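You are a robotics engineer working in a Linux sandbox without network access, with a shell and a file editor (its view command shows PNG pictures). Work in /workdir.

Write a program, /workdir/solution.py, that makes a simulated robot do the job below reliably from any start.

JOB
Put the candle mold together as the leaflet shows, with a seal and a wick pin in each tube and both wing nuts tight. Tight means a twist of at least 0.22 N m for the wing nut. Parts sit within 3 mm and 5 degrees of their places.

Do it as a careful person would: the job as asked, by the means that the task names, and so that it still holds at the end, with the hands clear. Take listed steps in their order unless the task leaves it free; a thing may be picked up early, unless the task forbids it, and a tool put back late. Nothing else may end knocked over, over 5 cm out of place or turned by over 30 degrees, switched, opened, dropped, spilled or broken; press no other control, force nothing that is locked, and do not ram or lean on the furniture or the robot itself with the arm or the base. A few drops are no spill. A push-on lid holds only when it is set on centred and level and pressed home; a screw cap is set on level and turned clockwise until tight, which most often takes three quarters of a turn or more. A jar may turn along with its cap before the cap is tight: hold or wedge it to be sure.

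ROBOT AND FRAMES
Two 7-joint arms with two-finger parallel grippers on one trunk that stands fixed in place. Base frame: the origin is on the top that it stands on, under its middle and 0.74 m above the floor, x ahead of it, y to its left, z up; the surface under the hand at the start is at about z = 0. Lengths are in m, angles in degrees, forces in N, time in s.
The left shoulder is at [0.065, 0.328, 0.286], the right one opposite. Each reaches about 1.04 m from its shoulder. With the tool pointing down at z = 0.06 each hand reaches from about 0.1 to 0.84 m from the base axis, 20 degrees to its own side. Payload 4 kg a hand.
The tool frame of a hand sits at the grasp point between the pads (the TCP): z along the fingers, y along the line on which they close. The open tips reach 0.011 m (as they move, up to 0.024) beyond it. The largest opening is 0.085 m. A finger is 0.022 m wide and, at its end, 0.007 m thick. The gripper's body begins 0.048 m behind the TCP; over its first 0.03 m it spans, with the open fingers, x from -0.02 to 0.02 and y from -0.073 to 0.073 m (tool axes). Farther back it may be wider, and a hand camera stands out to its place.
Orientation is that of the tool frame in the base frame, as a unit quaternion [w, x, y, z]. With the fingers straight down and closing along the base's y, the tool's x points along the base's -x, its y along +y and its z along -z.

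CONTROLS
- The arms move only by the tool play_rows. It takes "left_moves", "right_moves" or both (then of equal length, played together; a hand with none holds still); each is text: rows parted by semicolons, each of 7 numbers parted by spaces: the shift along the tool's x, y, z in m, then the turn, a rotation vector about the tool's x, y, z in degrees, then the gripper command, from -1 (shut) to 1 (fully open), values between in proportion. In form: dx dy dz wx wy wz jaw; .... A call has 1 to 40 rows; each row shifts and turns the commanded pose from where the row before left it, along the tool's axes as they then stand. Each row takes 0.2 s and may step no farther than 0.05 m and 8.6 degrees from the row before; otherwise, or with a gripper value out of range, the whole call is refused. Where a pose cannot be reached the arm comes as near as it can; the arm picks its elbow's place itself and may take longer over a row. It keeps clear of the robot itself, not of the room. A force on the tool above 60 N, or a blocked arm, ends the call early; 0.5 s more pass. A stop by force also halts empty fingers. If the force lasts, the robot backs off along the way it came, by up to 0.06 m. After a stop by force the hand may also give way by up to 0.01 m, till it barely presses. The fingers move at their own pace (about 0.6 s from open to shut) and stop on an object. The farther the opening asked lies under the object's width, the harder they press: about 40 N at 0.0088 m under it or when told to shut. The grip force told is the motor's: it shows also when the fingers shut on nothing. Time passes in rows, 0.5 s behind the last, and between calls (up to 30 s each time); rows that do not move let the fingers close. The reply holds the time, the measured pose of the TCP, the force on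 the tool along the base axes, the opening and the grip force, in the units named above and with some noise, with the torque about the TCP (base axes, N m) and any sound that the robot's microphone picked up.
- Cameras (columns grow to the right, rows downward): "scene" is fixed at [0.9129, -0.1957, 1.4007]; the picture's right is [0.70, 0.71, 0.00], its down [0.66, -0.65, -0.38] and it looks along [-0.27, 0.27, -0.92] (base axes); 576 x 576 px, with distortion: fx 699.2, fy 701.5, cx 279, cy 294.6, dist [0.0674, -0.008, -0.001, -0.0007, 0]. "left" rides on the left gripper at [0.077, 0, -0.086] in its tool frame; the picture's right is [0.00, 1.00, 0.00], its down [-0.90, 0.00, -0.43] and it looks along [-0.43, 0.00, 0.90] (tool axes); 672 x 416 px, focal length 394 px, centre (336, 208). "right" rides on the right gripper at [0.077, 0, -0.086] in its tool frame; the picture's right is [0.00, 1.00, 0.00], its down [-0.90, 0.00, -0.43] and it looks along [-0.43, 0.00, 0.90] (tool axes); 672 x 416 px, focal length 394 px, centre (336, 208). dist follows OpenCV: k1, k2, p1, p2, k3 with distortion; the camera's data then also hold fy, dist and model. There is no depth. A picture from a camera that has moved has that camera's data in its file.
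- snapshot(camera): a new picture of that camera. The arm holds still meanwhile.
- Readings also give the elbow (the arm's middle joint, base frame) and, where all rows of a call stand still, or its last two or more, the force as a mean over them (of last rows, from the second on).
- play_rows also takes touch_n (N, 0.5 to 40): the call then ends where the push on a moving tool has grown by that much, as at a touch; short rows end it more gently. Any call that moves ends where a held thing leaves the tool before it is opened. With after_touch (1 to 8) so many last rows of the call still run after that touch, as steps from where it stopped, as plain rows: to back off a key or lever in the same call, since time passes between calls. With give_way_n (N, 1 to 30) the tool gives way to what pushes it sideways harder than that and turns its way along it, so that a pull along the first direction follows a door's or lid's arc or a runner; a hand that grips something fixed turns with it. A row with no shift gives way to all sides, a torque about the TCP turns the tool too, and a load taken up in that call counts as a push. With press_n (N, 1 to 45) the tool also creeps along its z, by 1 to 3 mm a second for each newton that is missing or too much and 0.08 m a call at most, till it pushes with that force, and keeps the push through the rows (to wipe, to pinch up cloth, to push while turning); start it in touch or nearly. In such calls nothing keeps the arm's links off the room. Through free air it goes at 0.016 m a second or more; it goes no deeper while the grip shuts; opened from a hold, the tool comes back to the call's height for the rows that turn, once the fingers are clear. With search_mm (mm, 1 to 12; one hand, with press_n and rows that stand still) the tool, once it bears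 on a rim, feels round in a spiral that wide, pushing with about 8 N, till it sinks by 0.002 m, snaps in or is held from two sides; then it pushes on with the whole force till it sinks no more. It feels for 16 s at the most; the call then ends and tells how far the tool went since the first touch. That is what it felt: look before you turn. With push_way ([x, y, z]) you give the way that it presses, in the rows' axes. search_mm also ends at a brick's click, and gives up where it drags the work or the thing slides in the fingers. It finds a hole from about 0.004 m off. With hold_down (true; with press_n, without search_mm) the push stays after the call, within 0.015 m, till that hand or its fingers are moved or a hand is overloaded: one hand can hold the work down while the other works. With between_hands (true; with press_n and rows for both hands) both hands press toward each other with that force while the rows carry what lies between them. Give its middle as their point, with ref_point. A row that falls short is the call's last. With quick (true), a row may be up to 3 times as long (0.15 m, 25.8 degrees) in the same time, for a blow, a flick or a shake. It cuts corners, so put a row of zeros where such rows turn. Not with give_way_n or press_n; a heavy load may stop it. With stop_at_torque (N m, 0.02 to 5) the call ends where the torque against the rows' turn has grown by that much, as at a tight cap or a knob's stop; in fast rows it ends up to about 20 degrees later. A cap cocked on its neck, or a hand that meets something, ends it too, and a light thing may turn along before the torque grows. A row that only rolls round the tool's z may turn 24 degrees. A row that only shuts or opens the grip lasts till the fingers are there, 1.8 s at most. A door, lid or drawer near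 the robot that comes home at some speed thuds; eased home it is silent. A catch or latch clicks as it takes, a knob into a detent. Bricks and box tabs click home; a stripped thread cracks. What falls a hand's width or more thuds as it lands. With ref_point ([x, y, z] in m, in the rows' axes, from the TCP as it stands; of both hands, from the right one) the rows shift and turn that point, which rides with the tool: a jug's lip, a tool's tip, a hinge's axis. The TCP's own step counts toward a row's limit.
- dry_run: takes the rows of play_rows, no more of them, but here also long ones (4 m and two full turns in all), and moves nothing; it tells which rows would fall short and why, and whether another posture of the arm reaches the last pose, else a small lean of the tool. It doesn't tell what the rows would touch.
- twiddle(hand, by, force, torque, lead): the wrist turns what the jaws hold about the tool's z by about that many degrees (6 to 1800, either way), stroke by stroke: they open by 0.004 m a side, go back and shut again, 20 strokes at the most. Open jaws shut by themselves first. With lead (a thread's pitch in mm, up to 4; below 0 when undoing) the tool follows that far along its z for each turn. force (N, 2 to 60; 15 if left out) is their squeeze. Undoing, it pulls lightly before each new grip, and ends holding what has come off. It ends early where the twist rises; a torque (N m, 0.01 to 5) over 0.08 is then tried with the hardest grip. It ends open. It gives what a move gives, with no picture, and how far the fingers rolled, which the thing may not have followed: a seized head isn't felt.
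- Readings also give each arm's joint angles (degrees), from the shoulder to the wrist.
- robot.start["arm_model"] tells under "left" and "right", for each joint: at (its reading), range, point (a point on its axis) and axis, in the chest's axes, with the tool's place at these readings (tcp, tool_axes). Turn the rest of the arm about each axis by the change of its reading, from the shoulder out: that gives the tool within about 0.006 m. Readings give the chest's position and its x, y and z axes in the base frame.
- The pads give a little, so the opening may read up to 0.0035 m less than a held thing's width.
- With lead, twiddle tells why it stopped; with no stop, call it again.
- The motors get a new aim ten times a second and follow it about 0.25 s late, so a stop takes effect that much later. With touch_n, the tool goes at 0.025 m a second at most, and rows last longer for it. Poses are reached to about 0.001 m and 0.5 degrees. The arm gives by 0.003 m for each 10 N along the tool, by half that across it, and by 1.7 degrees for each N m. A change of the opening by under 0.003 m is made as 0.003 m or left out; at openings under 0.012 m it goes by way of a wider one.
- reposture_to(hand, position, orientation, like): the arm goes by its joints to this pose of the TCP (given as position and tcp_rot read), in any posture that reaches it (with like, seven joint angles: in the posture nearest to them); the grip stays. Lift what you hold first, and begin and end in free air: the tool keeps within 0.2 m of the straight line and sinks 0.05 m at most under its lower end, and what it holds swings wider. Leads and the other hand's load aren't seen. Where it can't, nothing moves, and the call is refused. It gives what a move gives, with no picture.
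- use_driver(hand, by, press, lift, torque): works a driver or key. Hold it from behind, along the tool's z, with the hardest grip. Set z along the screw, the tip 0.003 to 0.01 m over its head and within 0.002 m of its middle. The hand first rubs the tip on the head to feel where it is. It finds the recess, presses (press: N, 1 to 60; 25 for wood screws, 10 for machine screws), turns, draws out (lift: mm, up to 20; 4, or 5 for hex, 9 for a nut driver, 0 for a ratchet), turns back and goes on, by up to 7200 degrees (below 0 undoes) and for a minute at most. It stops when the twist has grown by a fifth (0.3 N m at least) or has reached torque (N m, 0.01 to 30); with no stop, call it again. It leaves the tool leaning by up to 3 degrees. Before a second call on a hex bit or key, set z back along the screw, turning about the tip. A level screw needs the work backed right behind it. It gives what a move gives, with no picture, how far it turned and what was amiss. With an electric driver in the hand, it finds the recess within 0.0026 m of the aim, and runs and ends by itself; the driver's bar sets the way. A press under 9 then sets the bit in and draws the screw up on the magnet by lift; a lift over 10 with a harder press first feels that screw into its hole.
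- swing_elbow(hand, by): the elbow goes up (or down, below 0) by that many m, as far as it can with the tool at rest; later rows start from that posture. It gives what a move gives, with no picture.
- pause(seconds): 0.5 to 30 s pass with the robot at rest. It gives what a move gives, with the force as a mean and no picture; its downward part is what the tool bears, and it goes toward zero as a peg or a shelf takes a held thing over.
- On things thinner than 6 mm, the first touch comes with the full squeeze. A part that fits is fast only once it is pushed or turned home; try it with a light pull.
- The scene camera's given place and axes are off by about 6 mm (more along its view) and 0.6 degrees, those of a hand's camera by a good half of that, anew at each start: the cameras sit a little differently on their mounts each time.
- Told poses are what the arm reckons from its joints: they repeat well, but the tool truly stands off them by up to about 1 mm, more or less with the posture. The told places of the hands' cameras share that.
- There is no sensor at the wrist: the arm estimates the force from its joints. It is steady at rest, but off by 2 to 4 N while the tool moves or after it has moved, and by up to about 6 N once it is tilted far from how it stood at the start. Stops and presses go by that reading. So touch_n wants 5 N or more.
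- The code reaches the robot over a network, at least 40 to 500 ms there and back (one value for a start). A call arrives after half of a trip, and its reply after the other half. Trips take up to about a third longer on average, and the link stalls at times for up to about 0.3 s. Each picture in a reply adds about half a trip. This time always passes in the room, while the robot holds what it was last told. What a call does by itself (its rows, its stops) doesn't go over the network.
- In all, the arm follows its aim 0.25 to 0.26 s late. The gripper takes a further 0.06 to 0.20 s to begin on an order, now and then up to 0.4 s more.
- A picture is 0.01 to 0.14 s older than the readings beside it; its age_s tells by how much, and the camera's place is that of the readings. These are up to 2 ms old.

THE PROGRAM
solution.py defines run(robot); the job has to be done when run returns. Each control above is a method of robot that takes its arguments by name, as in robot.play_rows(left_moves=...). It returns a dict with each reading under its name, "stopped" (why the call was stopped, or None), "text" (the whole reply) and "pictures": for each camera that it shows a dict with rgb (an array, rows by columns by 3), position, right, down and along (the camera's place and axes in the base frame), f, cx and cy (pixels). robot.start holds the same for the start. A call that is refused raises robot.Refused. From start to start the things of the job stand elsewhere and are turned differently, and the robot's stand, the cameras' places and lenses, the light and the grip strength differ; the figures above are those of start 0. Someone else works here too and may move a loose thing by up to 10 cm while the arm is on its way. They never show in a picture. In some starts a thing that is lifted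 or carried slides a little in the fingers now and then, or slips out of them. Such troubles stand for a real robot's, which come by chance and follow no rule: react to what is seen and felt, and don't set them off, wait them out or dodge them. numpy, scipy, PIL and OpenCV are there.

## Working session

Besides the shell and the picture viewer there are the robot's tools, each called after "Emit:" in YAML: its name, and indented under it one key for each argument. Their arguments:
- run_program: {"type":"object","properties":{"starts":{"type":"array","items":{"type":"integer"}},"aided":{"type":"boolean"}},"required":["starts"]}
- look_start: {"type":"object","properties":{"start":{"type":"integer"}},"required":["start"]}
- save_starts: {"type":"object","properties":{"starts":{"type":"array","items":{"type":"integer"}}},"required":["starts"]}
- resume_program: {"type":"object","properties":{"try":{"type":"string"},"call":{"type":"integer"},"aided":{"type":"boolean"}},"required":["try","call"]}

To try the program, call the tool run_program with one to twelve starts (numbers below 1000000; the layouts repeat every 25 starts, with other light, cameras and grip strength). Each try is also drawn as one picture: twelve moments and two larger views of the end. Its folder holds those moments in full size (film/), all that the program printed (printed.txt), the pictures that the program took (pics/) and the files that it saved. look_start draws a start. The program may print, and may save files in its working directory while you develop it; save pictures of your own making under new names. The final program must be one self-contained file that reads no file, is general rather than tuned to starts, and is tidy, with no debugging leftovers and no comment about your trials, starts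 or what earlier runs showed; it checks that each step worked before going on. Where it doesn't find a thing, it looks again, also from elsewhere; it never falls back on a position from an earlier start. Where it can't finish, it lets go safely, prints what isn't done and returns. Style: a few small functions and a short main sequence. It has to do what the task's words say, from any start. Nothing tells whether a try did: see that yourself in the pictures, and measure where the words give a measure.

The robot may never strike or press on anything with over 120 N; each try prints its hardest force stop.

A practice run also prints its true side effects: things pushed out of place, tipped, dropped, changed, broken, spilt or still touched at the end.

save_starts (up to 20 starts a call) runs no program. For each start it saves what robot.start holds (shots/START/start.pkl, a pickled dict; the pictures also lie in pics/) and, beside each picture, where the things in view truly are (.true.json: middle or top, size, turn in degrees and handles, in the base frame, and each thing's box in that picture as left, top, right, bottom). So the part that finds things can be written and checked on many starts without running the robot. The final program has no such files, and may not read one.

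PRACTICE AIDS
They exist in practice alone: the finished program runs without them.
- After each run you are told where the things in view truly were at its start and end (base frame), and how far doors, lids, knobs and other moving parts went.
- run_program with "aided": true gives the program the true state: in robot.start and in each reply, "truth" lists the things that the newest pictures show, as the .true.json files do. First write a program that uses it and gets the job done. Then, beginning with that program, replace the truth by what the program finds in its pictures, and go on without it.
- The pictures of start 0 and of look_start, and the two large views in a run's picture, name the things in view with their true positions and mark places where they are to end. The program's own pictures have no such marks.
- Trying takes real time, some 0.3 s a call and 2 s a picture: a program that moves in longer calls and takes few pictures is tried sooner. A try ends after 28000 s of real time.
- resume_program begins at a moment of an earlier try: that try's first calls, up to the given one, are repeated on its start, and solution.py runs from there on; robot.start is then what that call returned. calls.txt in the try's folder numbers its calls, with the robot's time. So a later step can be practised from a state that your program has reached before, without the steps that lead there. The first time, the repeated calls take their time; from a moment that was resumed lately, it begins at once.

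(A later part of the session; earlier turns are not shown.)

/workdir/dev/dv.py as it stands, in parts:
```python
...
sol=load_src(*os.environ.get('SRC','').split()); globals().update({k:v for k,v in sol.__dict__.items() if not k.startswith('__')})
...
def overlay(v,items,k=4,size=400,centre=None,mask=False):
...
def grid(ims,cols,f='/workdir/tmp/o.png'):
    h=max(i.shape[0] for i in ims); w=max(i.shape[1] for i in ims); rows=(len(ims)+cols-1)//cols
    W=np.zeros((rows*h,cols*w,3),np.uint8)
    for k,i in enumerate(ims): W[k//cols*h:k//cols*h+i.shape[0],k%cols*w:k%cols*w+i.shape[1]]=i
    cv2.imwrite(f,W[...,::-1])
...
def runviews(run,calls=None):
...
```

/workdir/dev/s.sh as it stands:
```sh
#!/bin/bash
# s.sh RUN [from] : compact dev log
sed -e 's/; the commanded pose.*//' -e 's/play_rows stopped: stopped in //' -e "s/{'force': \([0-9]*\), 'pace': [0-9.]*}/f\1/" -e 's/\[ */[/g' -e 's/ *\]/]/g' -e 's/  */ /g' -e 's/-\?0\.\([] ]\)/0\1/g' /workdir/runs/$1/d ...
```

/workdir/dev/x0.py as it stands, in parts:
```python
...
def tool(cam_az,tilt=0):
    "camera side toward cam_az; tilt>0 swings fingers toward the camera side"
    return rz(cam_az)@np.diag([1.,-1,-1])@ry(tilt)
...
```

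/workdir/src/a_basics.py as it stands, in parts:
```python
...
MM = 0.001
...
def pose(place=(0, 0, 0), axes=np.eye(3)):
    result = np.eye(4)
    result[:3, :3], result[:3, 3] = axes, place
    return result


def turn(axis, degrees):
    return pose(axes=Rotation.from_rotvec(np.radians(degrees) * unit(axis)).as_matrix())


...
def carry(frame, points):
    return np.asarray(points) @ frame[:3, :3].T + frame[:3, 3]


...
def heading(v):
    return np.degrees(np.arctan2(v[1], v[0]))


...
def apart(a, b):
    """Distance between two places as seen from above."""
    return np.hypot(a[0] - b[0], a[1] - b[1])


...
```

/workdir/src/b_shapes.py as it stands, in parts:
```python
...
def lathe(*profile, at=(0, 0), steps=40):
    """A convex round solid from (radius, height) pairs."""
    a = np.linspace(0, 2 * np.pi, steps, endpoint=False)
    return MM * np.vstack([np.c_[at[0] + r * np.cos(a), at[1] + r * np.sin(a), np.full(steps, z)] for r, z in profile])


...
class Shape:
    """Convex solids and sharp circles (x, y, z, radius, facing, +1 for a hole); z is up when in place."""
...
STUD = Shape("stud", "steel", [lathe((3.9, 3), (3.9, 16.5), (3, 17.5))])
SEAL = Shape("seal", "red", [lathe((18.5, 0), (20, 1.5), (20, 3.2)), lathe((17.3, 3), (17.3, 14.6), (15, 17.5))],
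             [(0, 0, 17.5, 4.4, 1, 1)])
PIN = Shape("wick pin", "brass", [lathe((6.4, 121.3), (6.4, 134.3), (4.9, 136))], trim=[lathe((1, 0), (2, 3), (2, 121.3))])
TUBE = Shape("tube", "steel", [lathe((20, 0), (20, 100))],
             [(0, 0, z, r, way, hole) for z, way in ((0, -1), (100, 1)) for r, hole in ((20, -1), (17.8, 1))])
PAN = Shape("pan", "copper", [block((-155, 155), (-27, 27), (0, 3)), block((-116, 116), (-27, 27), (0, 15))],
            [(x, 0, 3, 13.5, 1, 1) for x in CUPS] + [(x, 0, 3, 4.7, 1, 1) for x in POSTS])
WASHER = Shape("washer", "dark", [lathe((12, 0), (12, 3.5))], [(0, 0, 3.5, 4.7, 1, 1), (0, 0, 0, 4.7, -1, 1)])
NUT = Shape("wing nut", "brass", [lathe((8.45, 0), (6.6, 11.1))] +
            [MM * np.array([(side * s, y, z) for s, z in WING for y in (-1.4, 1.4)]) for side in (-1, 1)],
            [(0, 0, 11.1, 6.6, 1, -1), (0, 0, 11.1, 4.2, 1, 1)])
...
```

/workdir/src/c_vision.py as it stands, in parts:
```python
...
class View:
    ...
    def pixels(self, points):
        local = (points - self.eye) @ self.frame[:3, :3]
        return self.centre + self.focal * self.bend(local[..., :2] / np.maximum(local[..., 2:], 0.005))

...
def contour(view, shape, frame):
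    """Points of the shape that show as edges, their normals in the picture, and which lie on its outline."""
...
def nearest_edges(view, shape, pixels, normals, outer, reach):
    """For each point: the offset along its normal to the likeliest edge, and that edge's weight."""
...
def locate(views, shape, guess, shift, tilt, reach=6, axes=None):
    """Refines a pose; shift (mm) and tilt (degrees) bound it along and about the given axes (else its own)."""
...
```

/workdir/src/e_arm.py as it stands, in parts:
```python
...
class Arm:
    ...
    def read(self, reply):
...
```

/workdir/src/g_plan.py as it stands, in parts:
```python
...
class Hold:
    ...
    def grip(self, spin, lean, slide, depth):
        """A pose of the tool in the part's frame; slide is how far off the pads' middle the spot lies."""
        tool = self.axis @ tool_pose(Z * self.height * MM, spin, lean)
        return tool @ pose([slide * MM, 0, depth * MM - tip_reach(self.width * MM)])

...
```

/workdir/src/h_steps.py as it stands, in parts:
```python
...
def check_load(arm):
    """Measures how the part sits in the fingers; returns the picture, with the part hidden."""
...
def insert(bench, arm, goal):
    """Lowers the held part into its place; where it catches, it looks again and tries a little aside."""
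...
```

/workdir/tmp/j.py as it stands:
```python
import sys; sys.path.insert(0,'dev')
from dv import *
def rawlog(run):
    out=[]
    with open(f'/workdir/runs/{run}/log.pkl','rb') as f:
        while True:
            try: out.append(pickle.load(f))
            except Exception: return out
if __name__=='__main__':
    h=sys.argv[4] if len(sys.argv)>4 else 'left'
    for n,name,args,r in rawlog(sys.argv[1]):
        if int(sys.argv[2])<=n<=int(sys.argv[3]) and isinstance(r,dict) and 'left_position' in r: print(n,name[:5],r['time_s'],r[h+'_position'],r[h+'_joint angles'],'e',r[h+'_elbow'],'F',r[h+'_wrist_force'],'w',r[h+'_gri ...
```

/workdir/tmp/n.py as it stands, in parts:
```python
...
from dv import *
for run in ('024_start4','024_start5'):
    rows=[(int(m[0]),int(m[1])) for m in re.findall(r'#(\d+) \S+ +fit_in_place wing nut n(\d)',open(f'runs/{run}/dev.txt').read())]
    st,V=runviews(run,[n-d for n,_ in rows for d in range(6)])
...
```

Emit:
run_program:
  starts: [49,33,32,27]
  aided: true

```text
start 49: the program ran to its end; ended at 2092 s after 1054 calls; force stops 0; side effects: none; picture: runs/026_start49/film.png
truly, at the start (base frame, m): mold tube middle [0.237, -0.055, 0.059], turned -118.0 degrees; rubber seal middle [0.309, -0.22, 0.018], turned 35.0 degrees; wick pin middle [0.277, -0.098, 0.077], turned 41.0 degrees; mold tube middle [0.049, -0.238, 0.05], turned -56.0 degrees; rubber seal middle [0.068, -0.092, 0.018], turned -140.0 degrees; wick pin middle [0.217, -0.153, 0.077], turned 41.0 degrees; mold tube middle [0.68, 0.185, 0.059], turned -103.0 degrees; rubber seal middle [0.77, 0.079, 0.009], turned 120.0 degrees; wick pin middle [0.601, 0.185, 0.077], turned 41.0 degrees; mold tube middle [0.616, -0.026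, 0.05], turned -71.0 degrees; rubber seal middle [0.68, 0.39, 0.014], turned -59.0 degrees; wick pin middle [0.659, 0.237, 0.077], turned 41.0 degrees; pouring pan middle [0.478, -0.003, 0.025], turned 41.0 degrees; fiber washer middle [0.19, -0.221, 0.021], turned 41.0 degrees; fiber washer middle [0.733, 0.252, 0.021], turned 41.0 degrees; wing nut middle [0.134, -0.228, 0.008], turned 48.0 degrees
truly, at the end (base frame, m): mold tube middle [0.425, 0.103, 0.076], turned -57.0 degrees; wick pin middle [0.336, 0.025, 0.091], turned 55.0 degrees; mold tube middle [0.469, 0.14, 0.076], turned -167.0 degrees; wick pin middle [0.425, 0.103, 0.091], turned 86.0 degrees; mold tube middle [0.337, 0.026, 0.076], turned -179.0 degrees; wick pin middle [0.381, 0.063, 0.091], turned 25.0 degrees; mold tube middle [0.381, 0.064, 0.076], turned -133.0 degrees; rubber seal middle [0.425, 0.102, 0.032], turned -64.0 degrees; wick pin middle [0.471, 0.14, 0.091], turned 27.0 degrees; pouring pan middle [0.404, 0.083, 0.134], turned 41.0 degrees; fiber washer middle [0.507, 0.174, 0.132], turned 146.0 degrees; fiber washer middle [0.299, -0.007, 0.132], turned -94.0 degrees; wing nut middle [0.507, 0.174, 0.145], turned 97.0 degrees; wing nut middle [0.298, -0.007, 0.145], turned -120.0 degrees
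Trying again: something is in the left hand's way.
Trying again: the fingers did not get hold of the wing nut.
Trying again: something is in the left hand's way.
The mold is together and both wing nuts are tight.

start 33: the program ran to its end; ended at 2456 s after 1151 calls; force stops 0; side effects: none; picture: runs/026_start33/film.png
truly, at the start (base frame, m): mold tube middle [0.227, -0.044, 0.059], turned 38.0 degrees; rubber seal middle [0.293, -0.166, 0.018], turned 61.0 degrees; wick pin middle [0.281, -0.11, 0.077], turned 38.0 degrees; mold tube middle [0.132, -0.121, 0.059], turned -20.0 degrees; rubber seal middle [0.065, -0.24, 0.009], turned 34.0 degrees; wick pin middle [0.218, -0.162, 0.077], turned 38.0 degrees; mold tube middle [0.551, -0.127, 0.019], turned -145.0 degrees; rubber seal middle [0.791, 0.268, 0.009], turned -134.0 degrees; wick pin middle [0.618, 0.156, 0.077], turned 38.0 degrees; mold tube middle [0.7, 0.014, 0.05], turned -171.0 degrees; rubber seal middle [0.664, 0.117, 0.018], turned 108.0 degrees; wick pin middle [0.679, 0.205, 0.077], turned 38.0 degrees; pouring pan middle [0.486, -0.025, 0.025], turned 38.0 degrees; fiber washer middle [0.188, -0.228, 0.021], turned 38.0 degrees; fiber washer middle [0.753, 0.217, 0.021], turned 38.0 degrees; wing nut middle [0.154, -0.026, 0.015], turned -37.0 degrees
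truly, at the end (base frame, m): mold tube middle [0.348, 0.011, 0.076], turned 100.0 degrees; wick pin middle [0.349, 0.01, 0.091], turned 52.0 degrees; mold tube middle [0.393, 0.047, 0.076], turned 61.0 degrees; rubber seal middle [0.484, 0.118, 0.032], turned 105.0 degrees; wick pin middle [0.485, 0.118, 0.091], turned 82.0 degrees; mold tube middle [0.484, 0.118, 0.076], turned -73.0 degrees; wick pin middle [0.437, 0.08, 0.091], turned 22.0 degrees; mold tube middle [0.439, 0.082, 0.076], turned -128.0 degrees; wick pin middle [0.394, 0.046, 0.091], turned 8.0 degrees; pouring pan middle [0.416, 0.065, 0.134], turned 38.0 degrees; fiber washer middle [0.307, -0.02, 0.132], turned -33.0 degrees; fiber washer middle [0.524, 0.15, 0.132], turned 57.0 degrees; wing nut middle [0.524, 0.15, 0.145], turned -86.0 degrees; wing nut middle [0.307, -0.021, 0.145], turned -122.0 degrees
Trying again: the washer does not go into its place.
Trying again: the left arm was stopped: stopped in row 1 (left hand): the held thing left the tool; the commanded pose is now the measured one.
Trying again: the left arm was stopped: stopped in row 4 (left hand): the held thing left the tool; the commanded pose is now the measured one.
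The mold is together and both wing nuts are tight.

start 32: the program ran to its end; ended at 2304 s after 1176 calls; force stops 0; side effects: none; picture: runs/026_start32/film.png
truly, at the start (base frame, m): mold tube middle [0.237, -0.027, 0.059], turned 34.0 degrees; rubber seal middle [0.225, -0.268, 0.018], turned -135.0 degrees; wick pin middle [0.286, -0.096, 0.077], turned 34.0 degrees; mold tube middle [0.059, -0.227, 0.05], turned -7.0 degrees; rubber seal middle [0.339, -0.194, 0.018], turned 111.0 degrees; wick pin middle [0.219, -0.143, 0.077], turned 34.0 degrees; mold tube middle [0.66, 0.353, 0.059], turned 38.0 degrees; rubber seal middle [0.761, 0.114, 0.018], turned 13.0 degrees; wick pin middle [0.642, 0.145, 0.077], turned 34.0 degrees; mold tube middle [0.775, 0.351, 0.05], turned -39.0 degrees; rubber seal middle [0.702, -0.026, 0.009], turned 20.0 degrees; wick pin middle [0.706, 0.189, 0.077], turned 34.0 degrees; pouring pan middle [0.496, -0.027, 0.025], turned 34.0 degrees; fiber washer middle [0.184, -0.207, 0.021], turned 34.0 degrees; fiber washer middle [0.781, 0.196, 0.021], turned 34.0 degrees; wing nut middle [0.052, -0.127, 0.007], turned 41.0 degrees
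truly, at the end (base frame, m): mold tube middle [0.408, 0.053, 0.076], turned 82.0 degrees; wick pin middle [0.409, 0.05, 0.091], turned 50.0 degrees; mold tube middle [0.505, 0.118, 0.076], turned -114.0 degrees; wick pin middle [0.359, 0.019, 0.091], turned 62.0 degrees; mold tube middle [0.361, 0.02, 0.076], turned -152.0 degrees; rubber seal middle [0.505, 0.118, 0.032], turned 30.0 degrees; wick pin middle [0.458, 0.083, 0.091], turned 19.0 degrees; mold tube middle [0.456, 0.085, 0.076], turned 146.0 degrees; wick pin middle [0.502, 0.118, 0.091], turned 20.0 degrees; pouring pan middle [0.432, 0.07, 0.134], turned 34.0 degrees; fiber washer middle [0.547, 0.147, 0.132], turned 92.0 degrees; wing nut middle [0.318, -0.008, 0.145], turned -111.0 degrees; wing nut middle [0.547, 0.146, 0.145], turned -92.0 degrees
Trying again: the fingers did not get hold of the washer.
Trying again: the left arm was stopped: stopped in row 3 (left hand): the held thing left the tool; the commanded pose is now the measured one.
Trying again: something is in the left hand's way.
Trying again: something is in the left hand's way.
Trying again: the left arm was stopped: stopped in row 4 (left hand): the held thing left the tool; the commanded pose is now the measured one.
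The mold is together and both wing nuts are tight.

start 27: the program ran to its end; ended at 2196 s after 1158 calls; force stops 0; side effects: none; picture: runs/026_start27/film.png
truly, at the start (base frame, m): mold tube middle [0.134, -0.066, 0.059], turned -69.0 degrees; rubber seal middle [0.344, -0.177, 0.018], turned 78.0 degrees; wick pin middle [0.343, -0.087, 0.077], turned 34.0 degrees; mold tube middle [0.203, -0.322, 0.05], turned -42.0 degrees; rubber seal middle [0.294, -0.248, 0.018], turned 81.0 degrees; wick pin middle [0.277, -0.134, 0.077], turned 34.0 degrees; mold tube middle [0.659, 0.215, 0.059], turned 70.0 degrees; rubber seal middle [0.752, 0.33, 0.018], turned -118.0 degrees; wick pin middle [0.697, 0.156, 0.077], turned 34.0 degrees; mold tube middle [0.66, 0.312, 0.059], turned -114.0 degrees; rubber seal middle [0.74, 0.012, 0.009], turned 26.0 degrees; wick pin middle [0.761, 0.201, 0.077], turned 34.0 degrees; pouring pan middle [0.577, -0.016, 0.025], turned -144.0 degrees; fiber washer middle [0.242, -0.199, 0.021], turned 34.0 degrees; fiber washer middle [0.836, 0.208, 0.021], turned 34.0 degrees; wing nut middle [0.121, -0.189, 0.007], turned -130.0 degrees
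truly, at the end (base frame, m): mold tube middle [0.512, 0.096, 0.076], turned 13.0 degrees; rubber seal middle [0.464, 0.063, 0.032], turned 152.0 degrees; wick pin middle [0.417, 0.029, 0.091], turned 49.0 degrees; mold tube middle [0.559, 0.129, 0.076], turned -68.0 degrees; wick pin middle [0.464, 0.062, 0.091], turned 62.0 degrees; mold tube middle [0.416, 0.03, 0.076], turned 54.0 degrees; wick pin middle [0.513, 0.095, 0.091], turned 21.0 degrees; mold tube middle [0.464, 0.064, 0.076], turned -117.0 degrees; wick pin middle [0.56, 0.127, 0.091], turned 18.0 degrees; pouring pan middle [0.488, 0.08, 0.134], turned -146.0 degrees; fiber washer middle [0.373, 0.002, 0.132], turned 139.0 degrees; fiber washer middle [0.601, 0.157, 0.132], turned 74.0 degrees; wing nut middle [0.374, 0.001, 0.145], turned 75.0 degrees; wing nut middle [0.602, 0.157, 0.145], turned -83.0 degrees
Trying again: the fingers did not get hold of the washer.
Trying again: the fingers did not get hold of the washer.
Trying again: the fingers did not get hold of the washer.
Trying again: the fingers did not get hold of the washer.
Trying again: something is in the left hand's way.
The mold is together and both wing nuts are tight.
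```

```bash
cd /workdir; cat > dev/tr.sh <<'E'
#!/bin/bash
# tr.sh RUN [before]: the lines that lead to each trouble
bash /workdir/dev/s.sh $1 | grep -v " install TROUBLE\| stroke [0-9]\| offset_of_mold\|tighten TROUBLE" | grep -B${2:-5} "back_off" | grep -v back_off | cut -c1-160
E
for s in 49 33 32 27; do echo "== $s"; bash dev/tr.sh 026_start$s 5; done
```

```text
== 49
#503 975s choose s0/d4.8 wing nut direct l e7.1 (3.7/16 3.4/16) a0 lean 0>0 roll 22>-84 at [0.484 -0.024 0.02]
#506 985s inspect n1 [0.56] 0.55 moved d [0 0.1 0] r [0 0 0] err [350.2 204. 11.8] tilt 0.0/88
#507 987s feel {} above 9.1 xy [0.5 -0.8] F [0.5 -1. 2.1] touch
#508 988s feel {} above 9.1 xy [0.6 -0.9] F [0.7 -0.8 1.9] touch
#508 988s grasp TROUBLE something is in the left hand's way
--
#656 1284s inspect n2 [0.8, 0.79] 0.85 moved d [-0.5 -0.5 1.8] r [8.1 -1.9 1.7] err [0 1.1 0.8] tilt 98.0/89
#656 1284s choose s4/d-3.8 wing nut DOWN97R l e-1.1 (3.1/16 3.1/16) a96 lean 8>7 roll 112>-22 at [0.133 -0.228 0.009]
#660 1299s inspect n1 [0.91] 0.91 moved d [0.9 0.1 -0.7] r [-6.7 1.3 -1.] err [0.8 1. 1.4] tilt 91.3/89
#663 1304s feel f6 above 7.3 xy [-0.3 0] F [2.1 1.7 1.9] touch
#665 1307s grasp TROUBLE the fingers did not get hold of the wing nut
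--
#704 1363s choose s4/d3.7 wing nut DOWN97R l e-1.1 (-0.9/16 3.1/16) a99 lean 15>15 roll 120>47 at [0.136 -0.241 0.007]
#709 1376s inspect n2 [0.82, 0.81] 0.85 moved d [-0.2 -0.5 0] r [2.7 1.3 1.8] err [-0.3 0 -0.2] tilt 98.0/95
#709 1376s choose s7/d3.7 wing nut DOWN97R l e-0.8 (0.1/16 3.1/16) a101 lean 15>15 roll 121>48 at [0.136 -0.241 0.007]
#717 1386s travel SHORT d [-42.7 27.7 144.] r [-2.1 15.8 132.3] [78.2, 26.9, -10.0, 93.8, 3.5, 43.2, 3.7]
#718 1387s grasp TROUBLE something is in the left hand's way
== 33
#570 1250s check_load [0.69, 0.69, 0.68] w 23.1 grip d [-0.1 0 0.1] r [0 0 0] err [1.2 0.3 3.1] tilt 0.4/7
#574 1256s feel f6 above 19.1 xy [0.4 -0.3] F [-1.2 -1.8 -0.2] touch
#575 1257s insert TROUBLE the washer does not go into its place
#580 1272s feel f6 above 3.7 xy [0.5 -0.6] F [1. -3.4 1.2] touch
#582 1274s set_down 
--
#669 1423s inspect n2 [0.86, 0.85] 0.86 moved d [-0.2 0.1 0] r [0.5 -0.7 -2.9] err [464.8 345.1 1.1] tilt 98.0/114
#674 1437s inspect n1 [0.71] 0.71 moved d [0.2 -0.6 0] r [0.2 -0.8 3.6] err [465.2 344.5 1.] tilt 98.0/114
#677 1444s feel f6 above 4.9 xy [2. 0.2] F [1.6 0.2 5.6] 
 #679 row 1 (left hand): the held thing left the tool
#679 1448s grasp TROUBLE the left arm was stopped: stopped in row 1 (left hand): the held thing left the tool
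--
#839 1793s inspect n1 [0.69] 0.67 moved d [0.1 0.7 0] r [0 -2.1 -1.5] err [0.5 1.3 0.3] tilt 114.0/114
#842 1800s feel f6 above 6.2 xy [-0.2 -0.3] F [-1. -1.5 0.7] touch
#844 1803s grasp width 36.3 tool err d [0.3 0.2 -0.7] r [0.1 -0.5 0.5]
 #846 row 4 (left hand): the held thing left the tool
#846 1806s travel TROUBLE the left arm was stopped: stopped in row 4 (left hand): the held thing left the tool
== 32
#452 892s ===== 23 install washer
#452 892s choose s-0/d1.0 washer direct l e0.7 (1.7/16 1.5/16) a15 lean 15>15 roll -1>55 at [0.782 0.196 0.021]
#456 902s inspect n2 [0.98, 0.96] 0.97 moved d [-0.3 -0.3 0] r [0 0 0] err [0.3 0.8 0.4] tilt 0.0/0
#459 913s inspect n1 [0.99] 1.00 moved d [-0.1 -0.1 0] r [0 0 -2.5] err [0.2 0.7 0.4] tilt 0.0/0
#462 918s grasp TROUBLE the fingers did not get hold of the washer
--
#500 968s choose s-0/d1.0 washer direct l e0.6 (1.6/16 1.5/16) a15 lean 15>15 roll -29>55 at [0.782 0.197 0.021]
#504 982s inspect n2 [0.96, 0.97] 0.96 moved d [-0.4 0.1 0] r [0 0 -2.1] err [0.4 0.7 0.4] tilt 0.0/0
#507 994s inspect n1 [0.94] 0.93 moved d [-0.3 -0.3 0] r [0 0 -1.7] err [0.2 0.4 0.4] tilt 0.0/0
#510 998s grasp width 22.8 tool err d [-0.1 0.1 0.7] r [-0.2 -0.3 0.2]
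 #511 row 3 (left hand): the held thing left the tool
--
#620 1197s choose s0/d4.8 wing nut direct l e6.8 (3.4/16 3.4/16) a0 lean 0>0 roll 80>87 at [0.544 -0.02 0.02]
#624 1209s inspect n1 [0.58] 0.58 moved d [-0.3 -0.3 0] r [0 0 -0.1] err [0.3 0.6 0] tilt 0.0/0
#626 1213s feel {} above 9.0 xy [-0.2 -0.2] F [-0.1 0.1 1.6] touch
#627 1214s feel {} above 9.1 xy [1. -1.2] F [0.5 -1. 1.7] touch
#627 1214s grasp TROUBLE something is in the left hand's way
--
#671 1284s inspect n2 [0.54, 0.52] 0.51 moved d [-0.4 0.1 0] r [0 0 -0.3] err [0.9 0.9 0] tilt 0.0/0
#675 1296s inspect n1 [0.45] 0.45 moved d [-0.4 -0.4 0] r [0 0 -3.] err [0.6 0.5 0] tilt 0.0/0
#677 1300s feel {} above 9.2 xy [0 0.4] F [1.4 -0.3 2.] touch
#678 1301s feel {} above 9.2 xy [0.4 -0.1] F [0.8 0 1.7] touch
#678 1301s grasp TROUBLE something is in the left hand's way
--
#877 1707s inspect n2 [0.75, 0.55] 0.56 moved d [-5.2 -1.9 -1.5] r [1.3 0.8 0] err [184.4 -36.3 -126.5] tilt 1.5/0
#877 1707s choose s0/d4.8 wing nut direct l e7.3 (3.8/16 3.5/16) a0 lean 2>0 roll -6>55 at [0.502 -0.044 0.018]
#880 1716s inspect n1 [0.72] 0.72 moved d [-0.8 -0.4 1.5] r [1.3 0.8 0.2] err [183.5 -36.9 -125.] tilt 0.0/0
#883 1721s grasp width 4.1 tool err d [-0.5 0.3 0.2] r [0.2 -0.2 -0.1]
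 #884 row 4 (left hand): the held thing left the tool
== 27
#487 909s ===== 23 install washer
#487 909s choose s-4/d1.1 washer direct l e-0.9 (1.6/16 1.4/16) a22 lean 22>22 roll -1>52 at [0.836 0.208 0.022]
#491 919s inspect n2 [0.95, 0.98] 0.94 moved d [0.1 -0.3 0] r [0 0 -1.1] err [0.1 0 0.5] tilt 0.0/0
#494 930s inspect n1 [1.0] 1.00 moved d [-0.3 -0.1 0] r [0 0 0.9] err [-0.2 -0.1 0.5] tilt 0.0/0
#497 934s grasp TROUBLE the fingers did not get hold of the washer
--
#535 985s choose s-4/d1.1 washer direct l e-1.1 (1.5/16 1.4/16) a22 lean 22>22 roll -30>52 at [0.837 0.208 0.022]
#539 996s inspect n2 [0.98, 0.97] 0.97 moved d [-0.3 0.1 0] r [0 0 0.9] err [-0.2 0.5 0.5] tilt 0.0/0
#539 996s choose s-4/d1.1 washer direct l e-1.0 (1.5/16 1.4/16) a22 lean 22>22 roll -29>52 at [0.837 0.209 0.022]
#542 1006s inspect n1 [0.97] 0.95 moved d [-0.2 -0.1 0] r [0 0 -0.6] err [-0.3 0.4 0.5] tilt 0.0/0
#544 1010s grasp TROUBLE the fingers did not get hold of the washer
#554 1023s fit_in_place washer n2 0.18 d [0.8 2. -0.1] err [-234.5 -48.4 111.] tilt 0.0/0
#582 1061s recognise 14 views: seal 0 wick pin 0 tube 0 pan 0 washer 1 wing nut 2
#586 1072s inspect n2 [0.94, 0.94] 0.94 moved d [-0.2 -0.1 0] r [0 0 0.5] err [-0.2 -0.2 0.5] tilt 0.0/0
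#590 1085s inspect n1 [0.94] 0.94 moved d [0 -0.3 0] r [0 0 -0.8] err [-0.2 -0.5 0.5] tilt 0.0/0
#592 1093s grasp TROUBLE the fingers did not get hold of the washer
--
#631 1146s recognise 14 views: seal 0 wick pin 0 tube 0 pan 0 washer 1 wing nut 2
#631 1146s choose s4/d1.1 washer direct l e-1.6 (0.9/16 1.4/16) a22 lean 22>22 roll 149>52 at [0.837 0.208 0.022]
#635 1158s inspect n2 [0.92, 0.93] 0.94 moved d [-0.2 0 0] r [0 0 1.8] err [0 0.1 0.5] tilt 0.0/0
#639 1170s inspect n1 [0.77] 0.78 moved d [0.5 0 0] r [0 0 -0.3] err [0.5 0.1 0.5] tilt 0.0/0
#641 1174s grasp TROUBLE the fingers did not get hold of the washer
--
#733 1332s choose s0/d4.8 wing nut direct l e6.8 (3.4/16 3.4/16) a0 lean 0>0 roll 82>81 at [0.57 -0.026 0.02]
#737 1344s inspect n1 [0.55] 0.54 moved d [-0.1 -0.7 0] r [0 0 0.5] err [0.2 -0.2 0.2] tilt 0.0/0
#739 1348s feel {} above 9.0 xy [0.8 -0.7] F [0.5 -0.5 1.] touch
#740 1349s feel {} above 9.1 xy [0.4 -0.9] F [-0.7 -1.4 1.] touch
#740 1349s grasp TROUBLE something is in the left hand's way
```

```bash
cd /workdir; python tmp/j.py 026_start49 708 718 | cut -c1-140; python - <<'E'
import sys; sys.path.insert(0,'/workdir/tmp'); sys.path.insert(0,'/workdir/dev')
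from j import *
for n,name,a,r in rawlog('026_start49'):
    if 709<n<719 and isinstance(r,dict): print(n,[l[:230] for l in r['text'].split('\n') if 'reach' in l])
E
bash dev/s.sh 026_start33 | awk '/===== 22/,/#575/' | grep -v offset_of | cut -c1-150 | head -24;  bash dev/s.sh 026_start27 | awk '/#641/,/===== 24/' | grep "choose\|grasp\|check_load\|feel" | cut -c1-150
```

```text
708 play_ 1376.1 [0.0773, -0.2019, 0.2074] [76.2, 24.6, -18.6, 100.0, 18.0, 38.0, 38.1] e [0.1069, 0.1629, 0.6689] F [1.2, 1.1, 0.1] w 0.009
710 play_ 1380.2 [0.0918, -0.2145, 0.2072] [78.2, 26.9, -10.0, 93.8, 3.4, 43.2, 3.6] e [0.104, 0.146, 0.6609] F [1.6, 1.8, -1.1] w 0.0381
711 play_ 1381.1 [0.0919, -0.2143, 0.2074] [78.2, 26.9, -10.0, 93.8, 3.5, 43.2, 3.7] e [0.1041, 0.1457, 0.6619] F [1.3, 1.6, -1.4] w 0.0381
712 play_ 1381.9 [0.0919, -0.2143, 0.2073] [78.2, 26.9, -10.0, 93.8, 3.5, 43.2, 3.7] e [0.1041, 0.1457, 0.6619] F [1.4, 1.4, -1.4] w 0.0381
713 play_ 1382.8 [0.0919, -0.2143, 0.2073] [78.2, 26.9, -10.0, 93.8, 3.5, 43.2, 3.7] e [0.1041, 0.1457, 0.6619] F [1.4, 1.6, -1.3] w 0.0381
714 play_ 1383.7 [0.0919, -0.2143, 0.2074] [78.2, 26.9, -10.0, 93.8, 3.5, 43.2, 3.7] e [0.1041, 0.1457, 0.6619] F [1.5, 1.6, -1.2] w 0.0381
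715 play_ 1384.5 [0.0919, -0.2143, 0.2074] [78.2, 26.9, -10.0, 93.8, 3.5, 43.2, 3.7] e [0.1041, 0.1457, 0.6619] F [1.4, 1.6, -1.2] w 0.0381
716 play_ 1385.4 [0.0919, -0.2143, 0.2074] [78.2, 26.9, -10.0, 93.8, 3.5, 43.2, 3.7] e [0.1041, 0.1457, 0.6619] F [1.4, 1.4, -1.3] w 0.0381
717 play_ 1386.2 [0.0919, -0.2143, 0.2074] [78.2, 26.9, -10.0, 93.8, 3.5, 43.2, 3.7] e [0.1041, 0.1457, 0.6619] F [1.3, 1.7, -1.3] w 0.0381
718 play_ 1387.1 [0.0919, -0.2143, 0.2074] [78.2, 26.9, -10.0, 93.8, 3.5, 43.2, 3.7] e [0.1041, 0.1457, 0.6619] F [1.6, 1.6, -1.3] w 0.0381
710 ['left hand out of reach, approached as far as the arm can: row 7 (row 7: the arm would meet the other arm; short by 0.001 m and 3.0 degrees)']
711 ['left hand out of reach, approached as far as the arm can: row 1 (row 1: the arm would meet the other arm; short by 0.003 m and 8.0 degrees)']
712 ['left hand out of reach, approached as far as the arm can: row 1 (row 1: the arm would meet the other arm; short by 0.003 m and 8.0 degrees)']
713 ['left hand out of reach, approached as far as the arm can: row 1 (row 1: the arm would meet the other arm; short by 0.003 m and 8.0 degrees)']
714 ['left hand out of reach, approached as far as the arm can: row 1 (row 1: the arm would meet the other arm; short by 0.003 m and 8.0 degrees)']
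715 ['left hand out of reach, approached as far as the arm can: row 1 (row 1: the arm would meet the other arm; short by 0.003 m and 8.0 degrees)']
716 ['left hand out of reach, approached as far as the arm can: row 1 (row 1: the arm would meet the other arm; short by 0.003 m and 8.0 degrees)']
717 ['left hand out of reach, approached as far as the arm can: row 1 (row 1: the arm would meet the other arm; short by 0.003 m and 8.0 degrees)']
718 ['left hand out of reach, approached as far as the arm can: row 1 (row 1: the arm would meet the other arm; short by 0.003 m and 8.0 degrees)']
#483 1102s ===== 22 install washer
#483 1102s choose s0/d3.2 washer direct l e3.5 (2.0/16 1.6/16) a0 lean 0>0 roll -5>-87 at [0.188 -0.228 0.021]
#488 1116s inspect n2 [0.89, 0.87] 0.88 moved d [0.1 -0.2 0] r [0 0 -0.5] err [-0.1 0.8 0.5] tilt 0.0/0
#491 1127s inspect n1 [0.89] 0.88 moved d [-0.1 -0.2 0] r [0 0 1.1] err [-0.2 0.5 0.5] tilt 0.0/0
#494 1132s grasp width 23.5 tool err d [-0.3 -0.5 -0.4] r [-0.3 0.1 -0.2]
#497 1137s check_load [0.53, 0.54, 0.55] w 23.1 grip d [-0.9 0.6 1.5] r [0 -0.1 0] err [0.8 0.4 -1.2] tilt 0.5/0
#500 1141s check_load [0.65, 0.66, 0.69] w 23.1 grip d [-0.3 0 0.4] r [0 0 0] err [0.9 0.8 -1.] tilt 0.3/1
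#504 1149s feel f6 above 1.8 xy [-0.5 -0.2] F [0.8 -1.4 4.9] 
#507 1152s fit_in_place washer n1 0.77 d [0.5 0.2 -0.2] err [0.7 0.6 -0.3] tilt 0.1/0
#507 1152s ===== 23 install washer
#507 1152s choose s-4/d3.2 washer direct l e2.1 (1.9/16 1.7/16) a7 lean 7>7 roll 2>44 at [0.753 0.217 0.021]
#511 1163s inspect n2 [0.94, 0.93] 0.92 moved d [0.2 0.5 0] r [0 0 2.2] err [0.4 0.7 0.5] tilt 0.0/0
#514 1174s inspect n1 [0.91] 0.93 moved d [0.1 -0.4 0] r [0 0 0.5] err [0.5 0.2 0.5] tilt 0.0/0
#516 1178s grasp width 23.1 tool err d [0 -0.8 -0.3] r [0.1 0.1 -0.1]
#519 1183s check_load [0.71, 0.72, 0.71] w 23.1 grip d [-1. 1. 0.6] r [0 -0.1 0] err [-0.8 -0.2 -0.2] tilt 0.3/1
#521 1185s check_load [0.71, 0.72, 0.73] w 23.1 grip d [-0.5 0 0.8] r [0 -0.1 0] err [-1.1 -0.1 -1.6] tilt 0.4/1
#525 1192s feel f6 above 13.2 xy [-0.3 -0.2] F [-0.9 -0.6 0.6] touch
#528 1195s check_load [0.72, 0.73, 0.72] w 23.1 grip d [0 0.1 0] r [0 0 0] err [-0.6 -0.3 -1.5] tilt 0.4/1
#532 1202s feel f6 above 12.5 xy [-0.2 -0.6] F [-0.4 -0.9 -0.3] touch
#535 1205s check_load [0.68, 0.68, 0.7] w 23.1 grip d [1.6 -0.1 -2.4] r [0 0.1 0] err [0 0.3 1.7] tilt 0.2/6
#538 1210s feel f6 above 15.0 xy [0.1 -0.7] F [0.4 -0.4 -0.8] touch
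#542 1214s check_load [0.7, 0.69, 0.7] w 23.1 grip d [0.8 0.1 -1.] r [0 0.1 0] err [1.2 -0.1 2.4] tilt 0.2/7
#545 1219s feel f6 above 18.4 xy [0.1 -0.1] F [-0.6 -1.4 1.1] touch
#549 1223s check_load [0.67, 0.67, 0.67] w 23.1 grip d [0.2 0 -0.3] r [0 0 0] err [1.2 0.7 2.2] tilt 0.2/7
#641 1174s grasp TROUBLE the fingers did not get hold of the washer
#680 1227s choose s-4/d1.1 washer direct l e-2.9 (-0.4/16 1.4/16) a22 lean 22>22 roll 1>52 at [0.836 0.207 0.022]
#689 1254s grasp width 22.9 tool err d [-0.1 -0.3 -0.3] r [-0.1 0.2 -0.2]
#693 1259s check_load [0.73, 0.76, 0.67] w 22.9 grip d [-0.4 0.7 0.2] r [0 0 0] err [-0.8 -0.8 -0.1] tilt 0.5/1
#695 1261s check_load [0.73, 0.71, 0.72] w 22.9 grip d [-0.4 0.1 0.7] r [0 0 0] err [-0.7 -0.8 -1.3] tilt 0.0/2
#699 1268s feel f6 above 2.8 xy [0.3 -1.5] F [-2.3 -3.6 4.] 
```

```bash
cd /workdir; bash dev/s.sh 026_start33 | awk '/===== 23/,/===== 24/' | grep "offset_of\|feel f6" | cut -c1-70 | awk '{printf "%s %s %s %s %s %s %s| ",$1,$4,$5,$6,$7,$8,$9}'; echo; cat > tmp/w.py <<'E'
import sys; sys.path.insert(0,'dev')
from dv import *
st,V=runviews('026_start33',range(519,570)); B=st['base']; S=B@pose([.138,0,.116]); print(S[:3,3]); ims=[]
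for n,v in V.items():
    t=[t for t in v.things if t['name']=='fiber washer' and apart(t['centre'],S[:3,3])<.02][0]
    print(n,np.round((np.array(t['centre'])-S[:3,3])*1000,1),t['tilt'])
    if n in(521,528,549): ims.append(overlay(v,[(WASHER,pose(np.array(t['centre'])-WASHER.middle)),(STUD,S)],k=3.5,size=400,centre=v.pixels(S[:3,3]+.022*Z)))
grid(ims,3)
E
python tmp/w.py
```

```text
#521 [0.7 0.2 0] 0.94  | #525 f6 above 13.2 xy [-0.3 -0.2]| #528 [0.7 0.3 0] 0.83  | #532 f6 above 12.5 xy [-0.2 -0.6]| #535 [0.4 0.4 0] 0.94  | #538 f6 above 15.0 xy [0.1 -0.7]| #542 [0.3 0 0] 0.84  | #545 f6 above 18.4 xy [0.1 -0.1]| #549 [0.7 0.1 0] 0.94  | #553 f6 above 15.7 xy [0.3 1.1]| #557 [0.5 0.3 0] 0.95  | #559 f6 above 18.2 xy [0.2 -0.5]| #563 [0.6 0.1 0] 0.83  | #566 f6 above 16.9 xy [-0.2 0.1]| #570 [0.5 0.4 0] 0.94  | #574 f6 above 19.1 xy [0.4 -0.3]| #580 f6 above 3.7 xy [0.5 -0.6]| #635 [0.8 0.2 0] 0.89  | #639 f6 above 13.5 xy [-0.2 -0.3]| #643 [0.4 0.3 0] 0.94  | #647 f6 above 12.8 xy [0 -0.8]| #650 [0.6 0.3 0] 0.76  | #654 f6 above 13.9 xy [0.1 -0.6]| #658 [0.5 0.2 0] 0.95  | #662 f6 above 2.7 xy [0.9 0.2]| 
[0.5231 0.1502 0.1252]
519 [-0.1 -0.2 58.8] 1
521 [ 0.9 -0.2 40.8] 1
528 [ 0.9  0.8 41.8] 1
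535 [ 0.9  0.8 41.8] 6
542 [-1.1  0.8 39.8] 7
549 [-0.1 -0.2 38.8] 7
557 [-1.1 -0.2 38.8] 7
563 [-1.1 -1.2 38.8] 7
```

View /workdir/tmp/o.png

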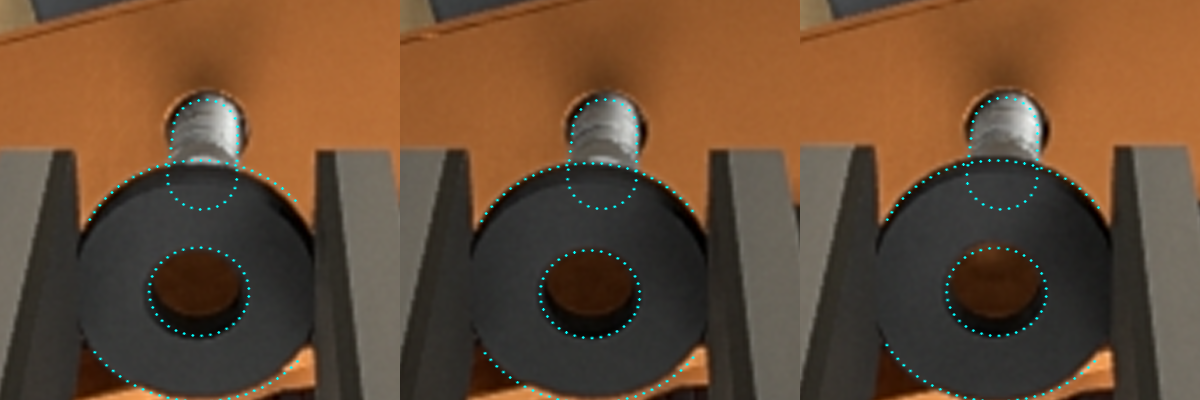

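```bash
cd /workdir; cat > tmp/w.py <<'E'
import sys,re; sys.path.insert(0,'dev')
from dv import *
from scipy.optimize import minimize
for run in ('026_start33','026_start27','026_start49'):
    T=open(f'runs/{run}/dev.txt').read(); T=T[T.index('===== 22'):T.index('===== 24')]
    ns=[int(m) for m in re.findall(r'#(\d+) \S+ +inspect n1',T)][:2]
    st,V=runviews(run,[n-d for n in ns for d in range(8)])
    for n in ns:
        vs=[V[m] for m in sorted(V) if n-8<m<=n][-3:]
        t=min((t for t in vs[-1].things if t['name']=='fiber washer'),key=lambda t:apart(t['centre'],vs[-1].tool[:3,3]))
        r,h,th=12,4.7,3.5; F=pose(np.array(t['centre'])-WASHER.middle)
        for it in range(5):
            sh=sol.Shape('w','dark',[lathe((r,0),(r,th))],[(0,0,th,h,1,1)]); F,s=locate(vs,sh,F,3,0,3); A=[];b=[]
            for v in vs:
                P,N,o=contour(v,sh,F); u=v.pixels(carry(F,P)); d,w=nearest_edges(v,sh,u,N,o,2); w=w*(abs(d)<1.5)
                rad=P*(1,1,0)/np.linalg.norm(P[:,:2],axis=1)[:,None]
                cols=[rad*o[:,None],rad*~o[:,None],(P[:,2:]/th/MM)*Z,X+0*P,Y+0*P,Z+0*P]
                A.append(np.array([((v.pixels(carry(F,P+c*MM))-u)*N).sum(1)*w for c in cols]).T); b.append(d*w)
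            x=np.linalg.lstsq(np.vstack(A),np.concatenate(b),rcond=None)[0]; r+=x[0]; h+=x[1]; th+=x[2]*.5
        print(run,n,'r %.2f hole %.2f th %.2f share %.2f'%(r,h,th,s),'bottom %.1f'%((F[2,3]-st['base'][2,3])*1000))
    ns=[int(m) for m in re.findall(r'#(\d+) \S+ +check_load',T)][:4]; st,V=runviews(run,ns)
    for n,v in V.items():
        t=min((t for t in v.things if t['name']=='fiber washer'),key=lambda t:apart(t['centre'],v.tool[:3,3])); F=pose(np.array(t['centre'])-WASHER.middle)
        R=[(round(locate([v],sol.Shape('w','dark',[lathe((r,0),(r,3.5))],[(0,0,3.5,h,1,1)]),F,(2,2,0),0,3)[1],2),r,h) for r in (11.2,11.4,11.6,11.8,12) for h in (4.2,4.35,4.5,4.7)]
        print('   ',n,sorted(R)[-3:])
E
python tmp/w.py
```

```text
026_start33 491 r 11.87 hole 4.98 th 3.35 share 0.89 bottom 10.4
026_start33 514 r 11.82 hole 5.00 th 3.57 share 0.94 bottom 10.3
    497 [(np.float64(0.65), 11.8, 4.35), (np.float64(0.67), 12, 4.2), (np.float64(0.68), 12, 4.35)]
    500 [(np.float64(0.81), 11.8, 4.5), (np.float64(0.81), 12, 4.35), (np.float64(0.82), 12, 4.5)]
    519 [(np.float64(0.69), 11.6, 4.7), (np.float64(0.7), 11.8, 4.7), (np.float64(0.71), 12, 4.7)]
    521 [(np.float64(0.71), 11.6, 4.7), (np.float64(0.71), 11.8, 4.7), (np.float64(0.75), 12, 4.7)]
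026_start27 452 r 11.91 hole 5.04 th 3.43 share 0.93 bottom 10.4
026_start27 494 r 11.87 hole 4.92 th 3.82 share 0.99 bottom 10.7
    457 [(np.float64(0.66), 12, 4.2), (np.float64(0.66), 12, 4.7), (np.float64(0.69), 11.8, 4.7)]
    459 [(np.float64(0.63), 11.6, 4.2), (np.float64(0.65), 11.8, 4.7), (np.float64(0.67), 12, 4.7)]
    466 [(np.float64(0.62), 12, 4.35), (np.float64(0.65), 12, 4.2), (np.float64(0.65), 12, 4.7)]
    472 [(np.float64(0.59), 12, 4.35), (np.float64(0.59), 12, 4.5), (np.float64(0.63), 12, 4.7)]
026_start49 435 r 11.89 hole 4.99 th 3.54 share 0.94 bottom 9.7
026_start49 457 r 11.86 hole 5.03 th 3.48 share 0.95 bottom 10.4
    440 [(np.float64(0.65), 11.6, 4.2), (np.float64(0.67), 11.8, 4.2), (np.float64(0.69), 12, 4.2)]
    443 [(np.float64(0.65), 11.8, 4.2), (np.float64(0.65), 11.8, 4.5), (np.float64(0.67), 11.8, 4.35)]
    463 [(np.float64(0.58), 12, 4.2), (np.float64(0.6), 12, 4.5), (np.float64(0.74), 12, 4.7)]
    466 [(np.float64(0.53), 12, 4.35), (np.float64(0.6), 12, 4.5), (np.float64(0.69), 12, 4.7)]
```

```bash
cd /workdir; cat > tmp/w.py <<'E'
import sys,re; sys.path.insert(0,'dev')
from dv import *
M={'old':WASHER,'nohole':sol.Shape('w','dark',WASHER.solids),'ch.5':sol.Shape('w','dark',[lathe((11.5,0),(12,.5),(12,3),(11.5,3.5))]),'ch.9':sol.Shape('w','dark',[lathe((11.1,0),(12,.9),(12,2.6),(11.1,3.5))])}
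E={k:[] for k in M}; ims=[]
for run in ('026_start33','026_start27','026_start49','026_start32','024_start4','024_start5'):
    T=open(f'runs/{run}/dev.txt').read(); T=T[T.index('===== 22'):T.index('===== 24')]
    ns=[int(m) for m in re.findall(r'#(\d+) \S+ +check_load.*/[01]\n',T)]; st,V=runviews(run,ns)
    for n,v in V.items():
        t=min((t for t in v.things if t['name']=='fiber washer'),key=lambda t:apart(t['centre'],v.tool[:3,3]),default=None)
        if not t or apart(t['centre'],v.tool[:3,3])>.03: continue
        F=pose(np.array(t['centre'])-WASHER.middle)
        for k,sh in M.items():
            G,s=locate([v],sh,F,(1.5,.7,1.5),.3,6,v.tool); E[k].append([*((G-F)[:3,3]@v.tool[:3,:3]*1000),s])
        if n==ns[1]: ims.append(overlay(v,[(M['ch.5'],locate([v],M['ch.5'],F,(1.5,.7,1.5),.3,6,v.tool)[0])],k=3.5,size=300))
for k,e in E.items(): print(k,len(e),np.mean(e,0).round(2),np.std(e,0).round(2))
grid(ims[:4],4)
E
python tmp/w.py
```

```text
old 27 [-0.98  0.04  1.03  0.65] [0.35 0.44 0.51 0.09]
nohole 27 [-1.06 -0.02  1.2   0.7 ] [0.34 0.46 0.55 0.08]
ch.5 27 [ 0.18  0.02 -0.57  0.69] [0.43 0.46 0.55 0.08]
ch.9 27 [ 1.02  0.03 -1.83  0.68] [0.65 0.46 0.79 0.11]
```

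View /workdir/tmp/o.png

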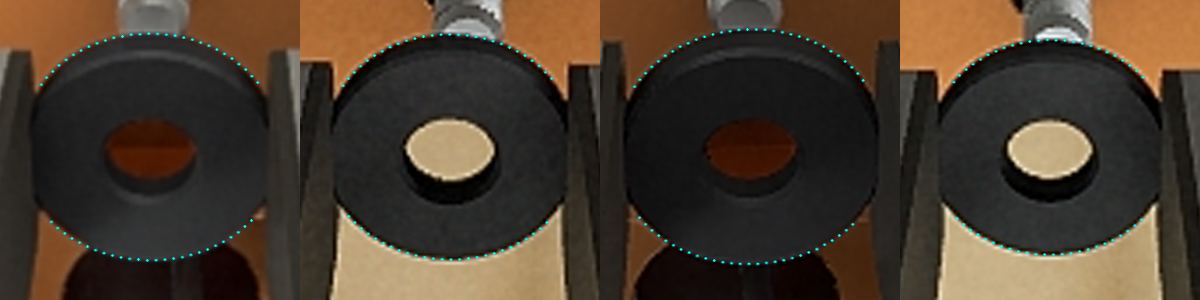

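```bash
cd /workdir; cat > tmp/w.py <<'E'
import sys,re; sys.path.insert(0,'dev')
from dv import *
S=sol.Shape
N={'rubber seal':{'old':SEAL,'b':S('s','red',[lathe((18.5,0),(19.8,1.5),(19.8,3)),lathe((17.1,3),(17.1,14.6),(14.8,17.5))],SEAL.circles)},
'wick pin':{'old':PIN,'b':S('p','brass',[lathe((6,121.3),(6.4,121.7),(6.4,134.3),(4.8,136))],trim=PIN.trim)},'mold tube':{'old':TUBE},'pouring pan':{'old':PAN},'wing nut':{'old':NUT,'nocirc':S('n','brass',NUT.solids)}}
E={}
for run in ('026_start33','026_start27','026_start49','026_start32','024_start4','024_start5'):
    T=open(f'runs/{run}/dev.txt').read()
    rows=re.findall(r'#(\d+) \S+ +check_load.* w (\S+) grip.*/[01]\n',T); st,V=runviews(run,[int(r[0]) for r in rows])
    for n,w in rows:
        if int(n) not in V: continue
        v=V[int(n)]; w=float(w); name='wing nut' if w<8 else 'wick pin' if w<16 else None if w<28 else 'rubber seal' if w<38 else 'mold tube' if w<45 else 'pouring pan'
        t=min((t for t in v.things if t['name']==name),key=lambda t:np.linalg.norm(t['centre']-v.tool[:3,3]),default=None)
        if not t or np.linalg.norm(t['centre']-v.tool[:3,3])>.09: continue
        for k,sh in N[name].items():
            F=pose(np.array(t['centre'])-sh.middle)@turn(Z,heading(v.tool[:3,1])+90)
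            G,s=locate([v],sh,F,(1.5,.7,1.5),.3,6,v.tool); E.setdefault((name,k),[]).append([*((carry(G,sh.middle)-t['centre'])@v.tool[:3,:3]*1000),s])
for k,e in sorted(E.items()): print(k,len(e),np.mean(e,0).round(2),np.std(e,0).round(2))
E
python tmp/w.py
```

```text
('mold tube', 'old') 47 [-0.34  0.18  0.3   0.81] [0.45 0.38 0.6  0.07]
('pouring pan', 'old') 12 [-0.35 -0.09 -0.33  0.8 ] [0.29 0.45 0.49 0.05]
('rubber seal', 'b') 48 [ 0.02 -0.12 -0.33  0.93] [0.36 0.4  0.61 0.04]
('rubber seal', 'old') 48 [-0.59 -0.12  0.52  0.93] [0.37 0.39 0.62 0.04]
('wick pin', 'b') 46 [ 0.1  -0.07 -0.49  0.88] [0.6  0.42 0.67 0.11]
('wick pin', 'old') 46 [-0.48 -0.08  0.1   0.88] [0.56 0.42 0.6  0.12]
('wing nut', 'nocirc') 12 [-0.   -0.09  0.35  0.63] [0.28 0.26 0.33 0.1 ]
('wing nut', 'old') 12 [-0.02 -0.09  0.4   0.54] [0.29 0.26 0.4  0.1 ]
```

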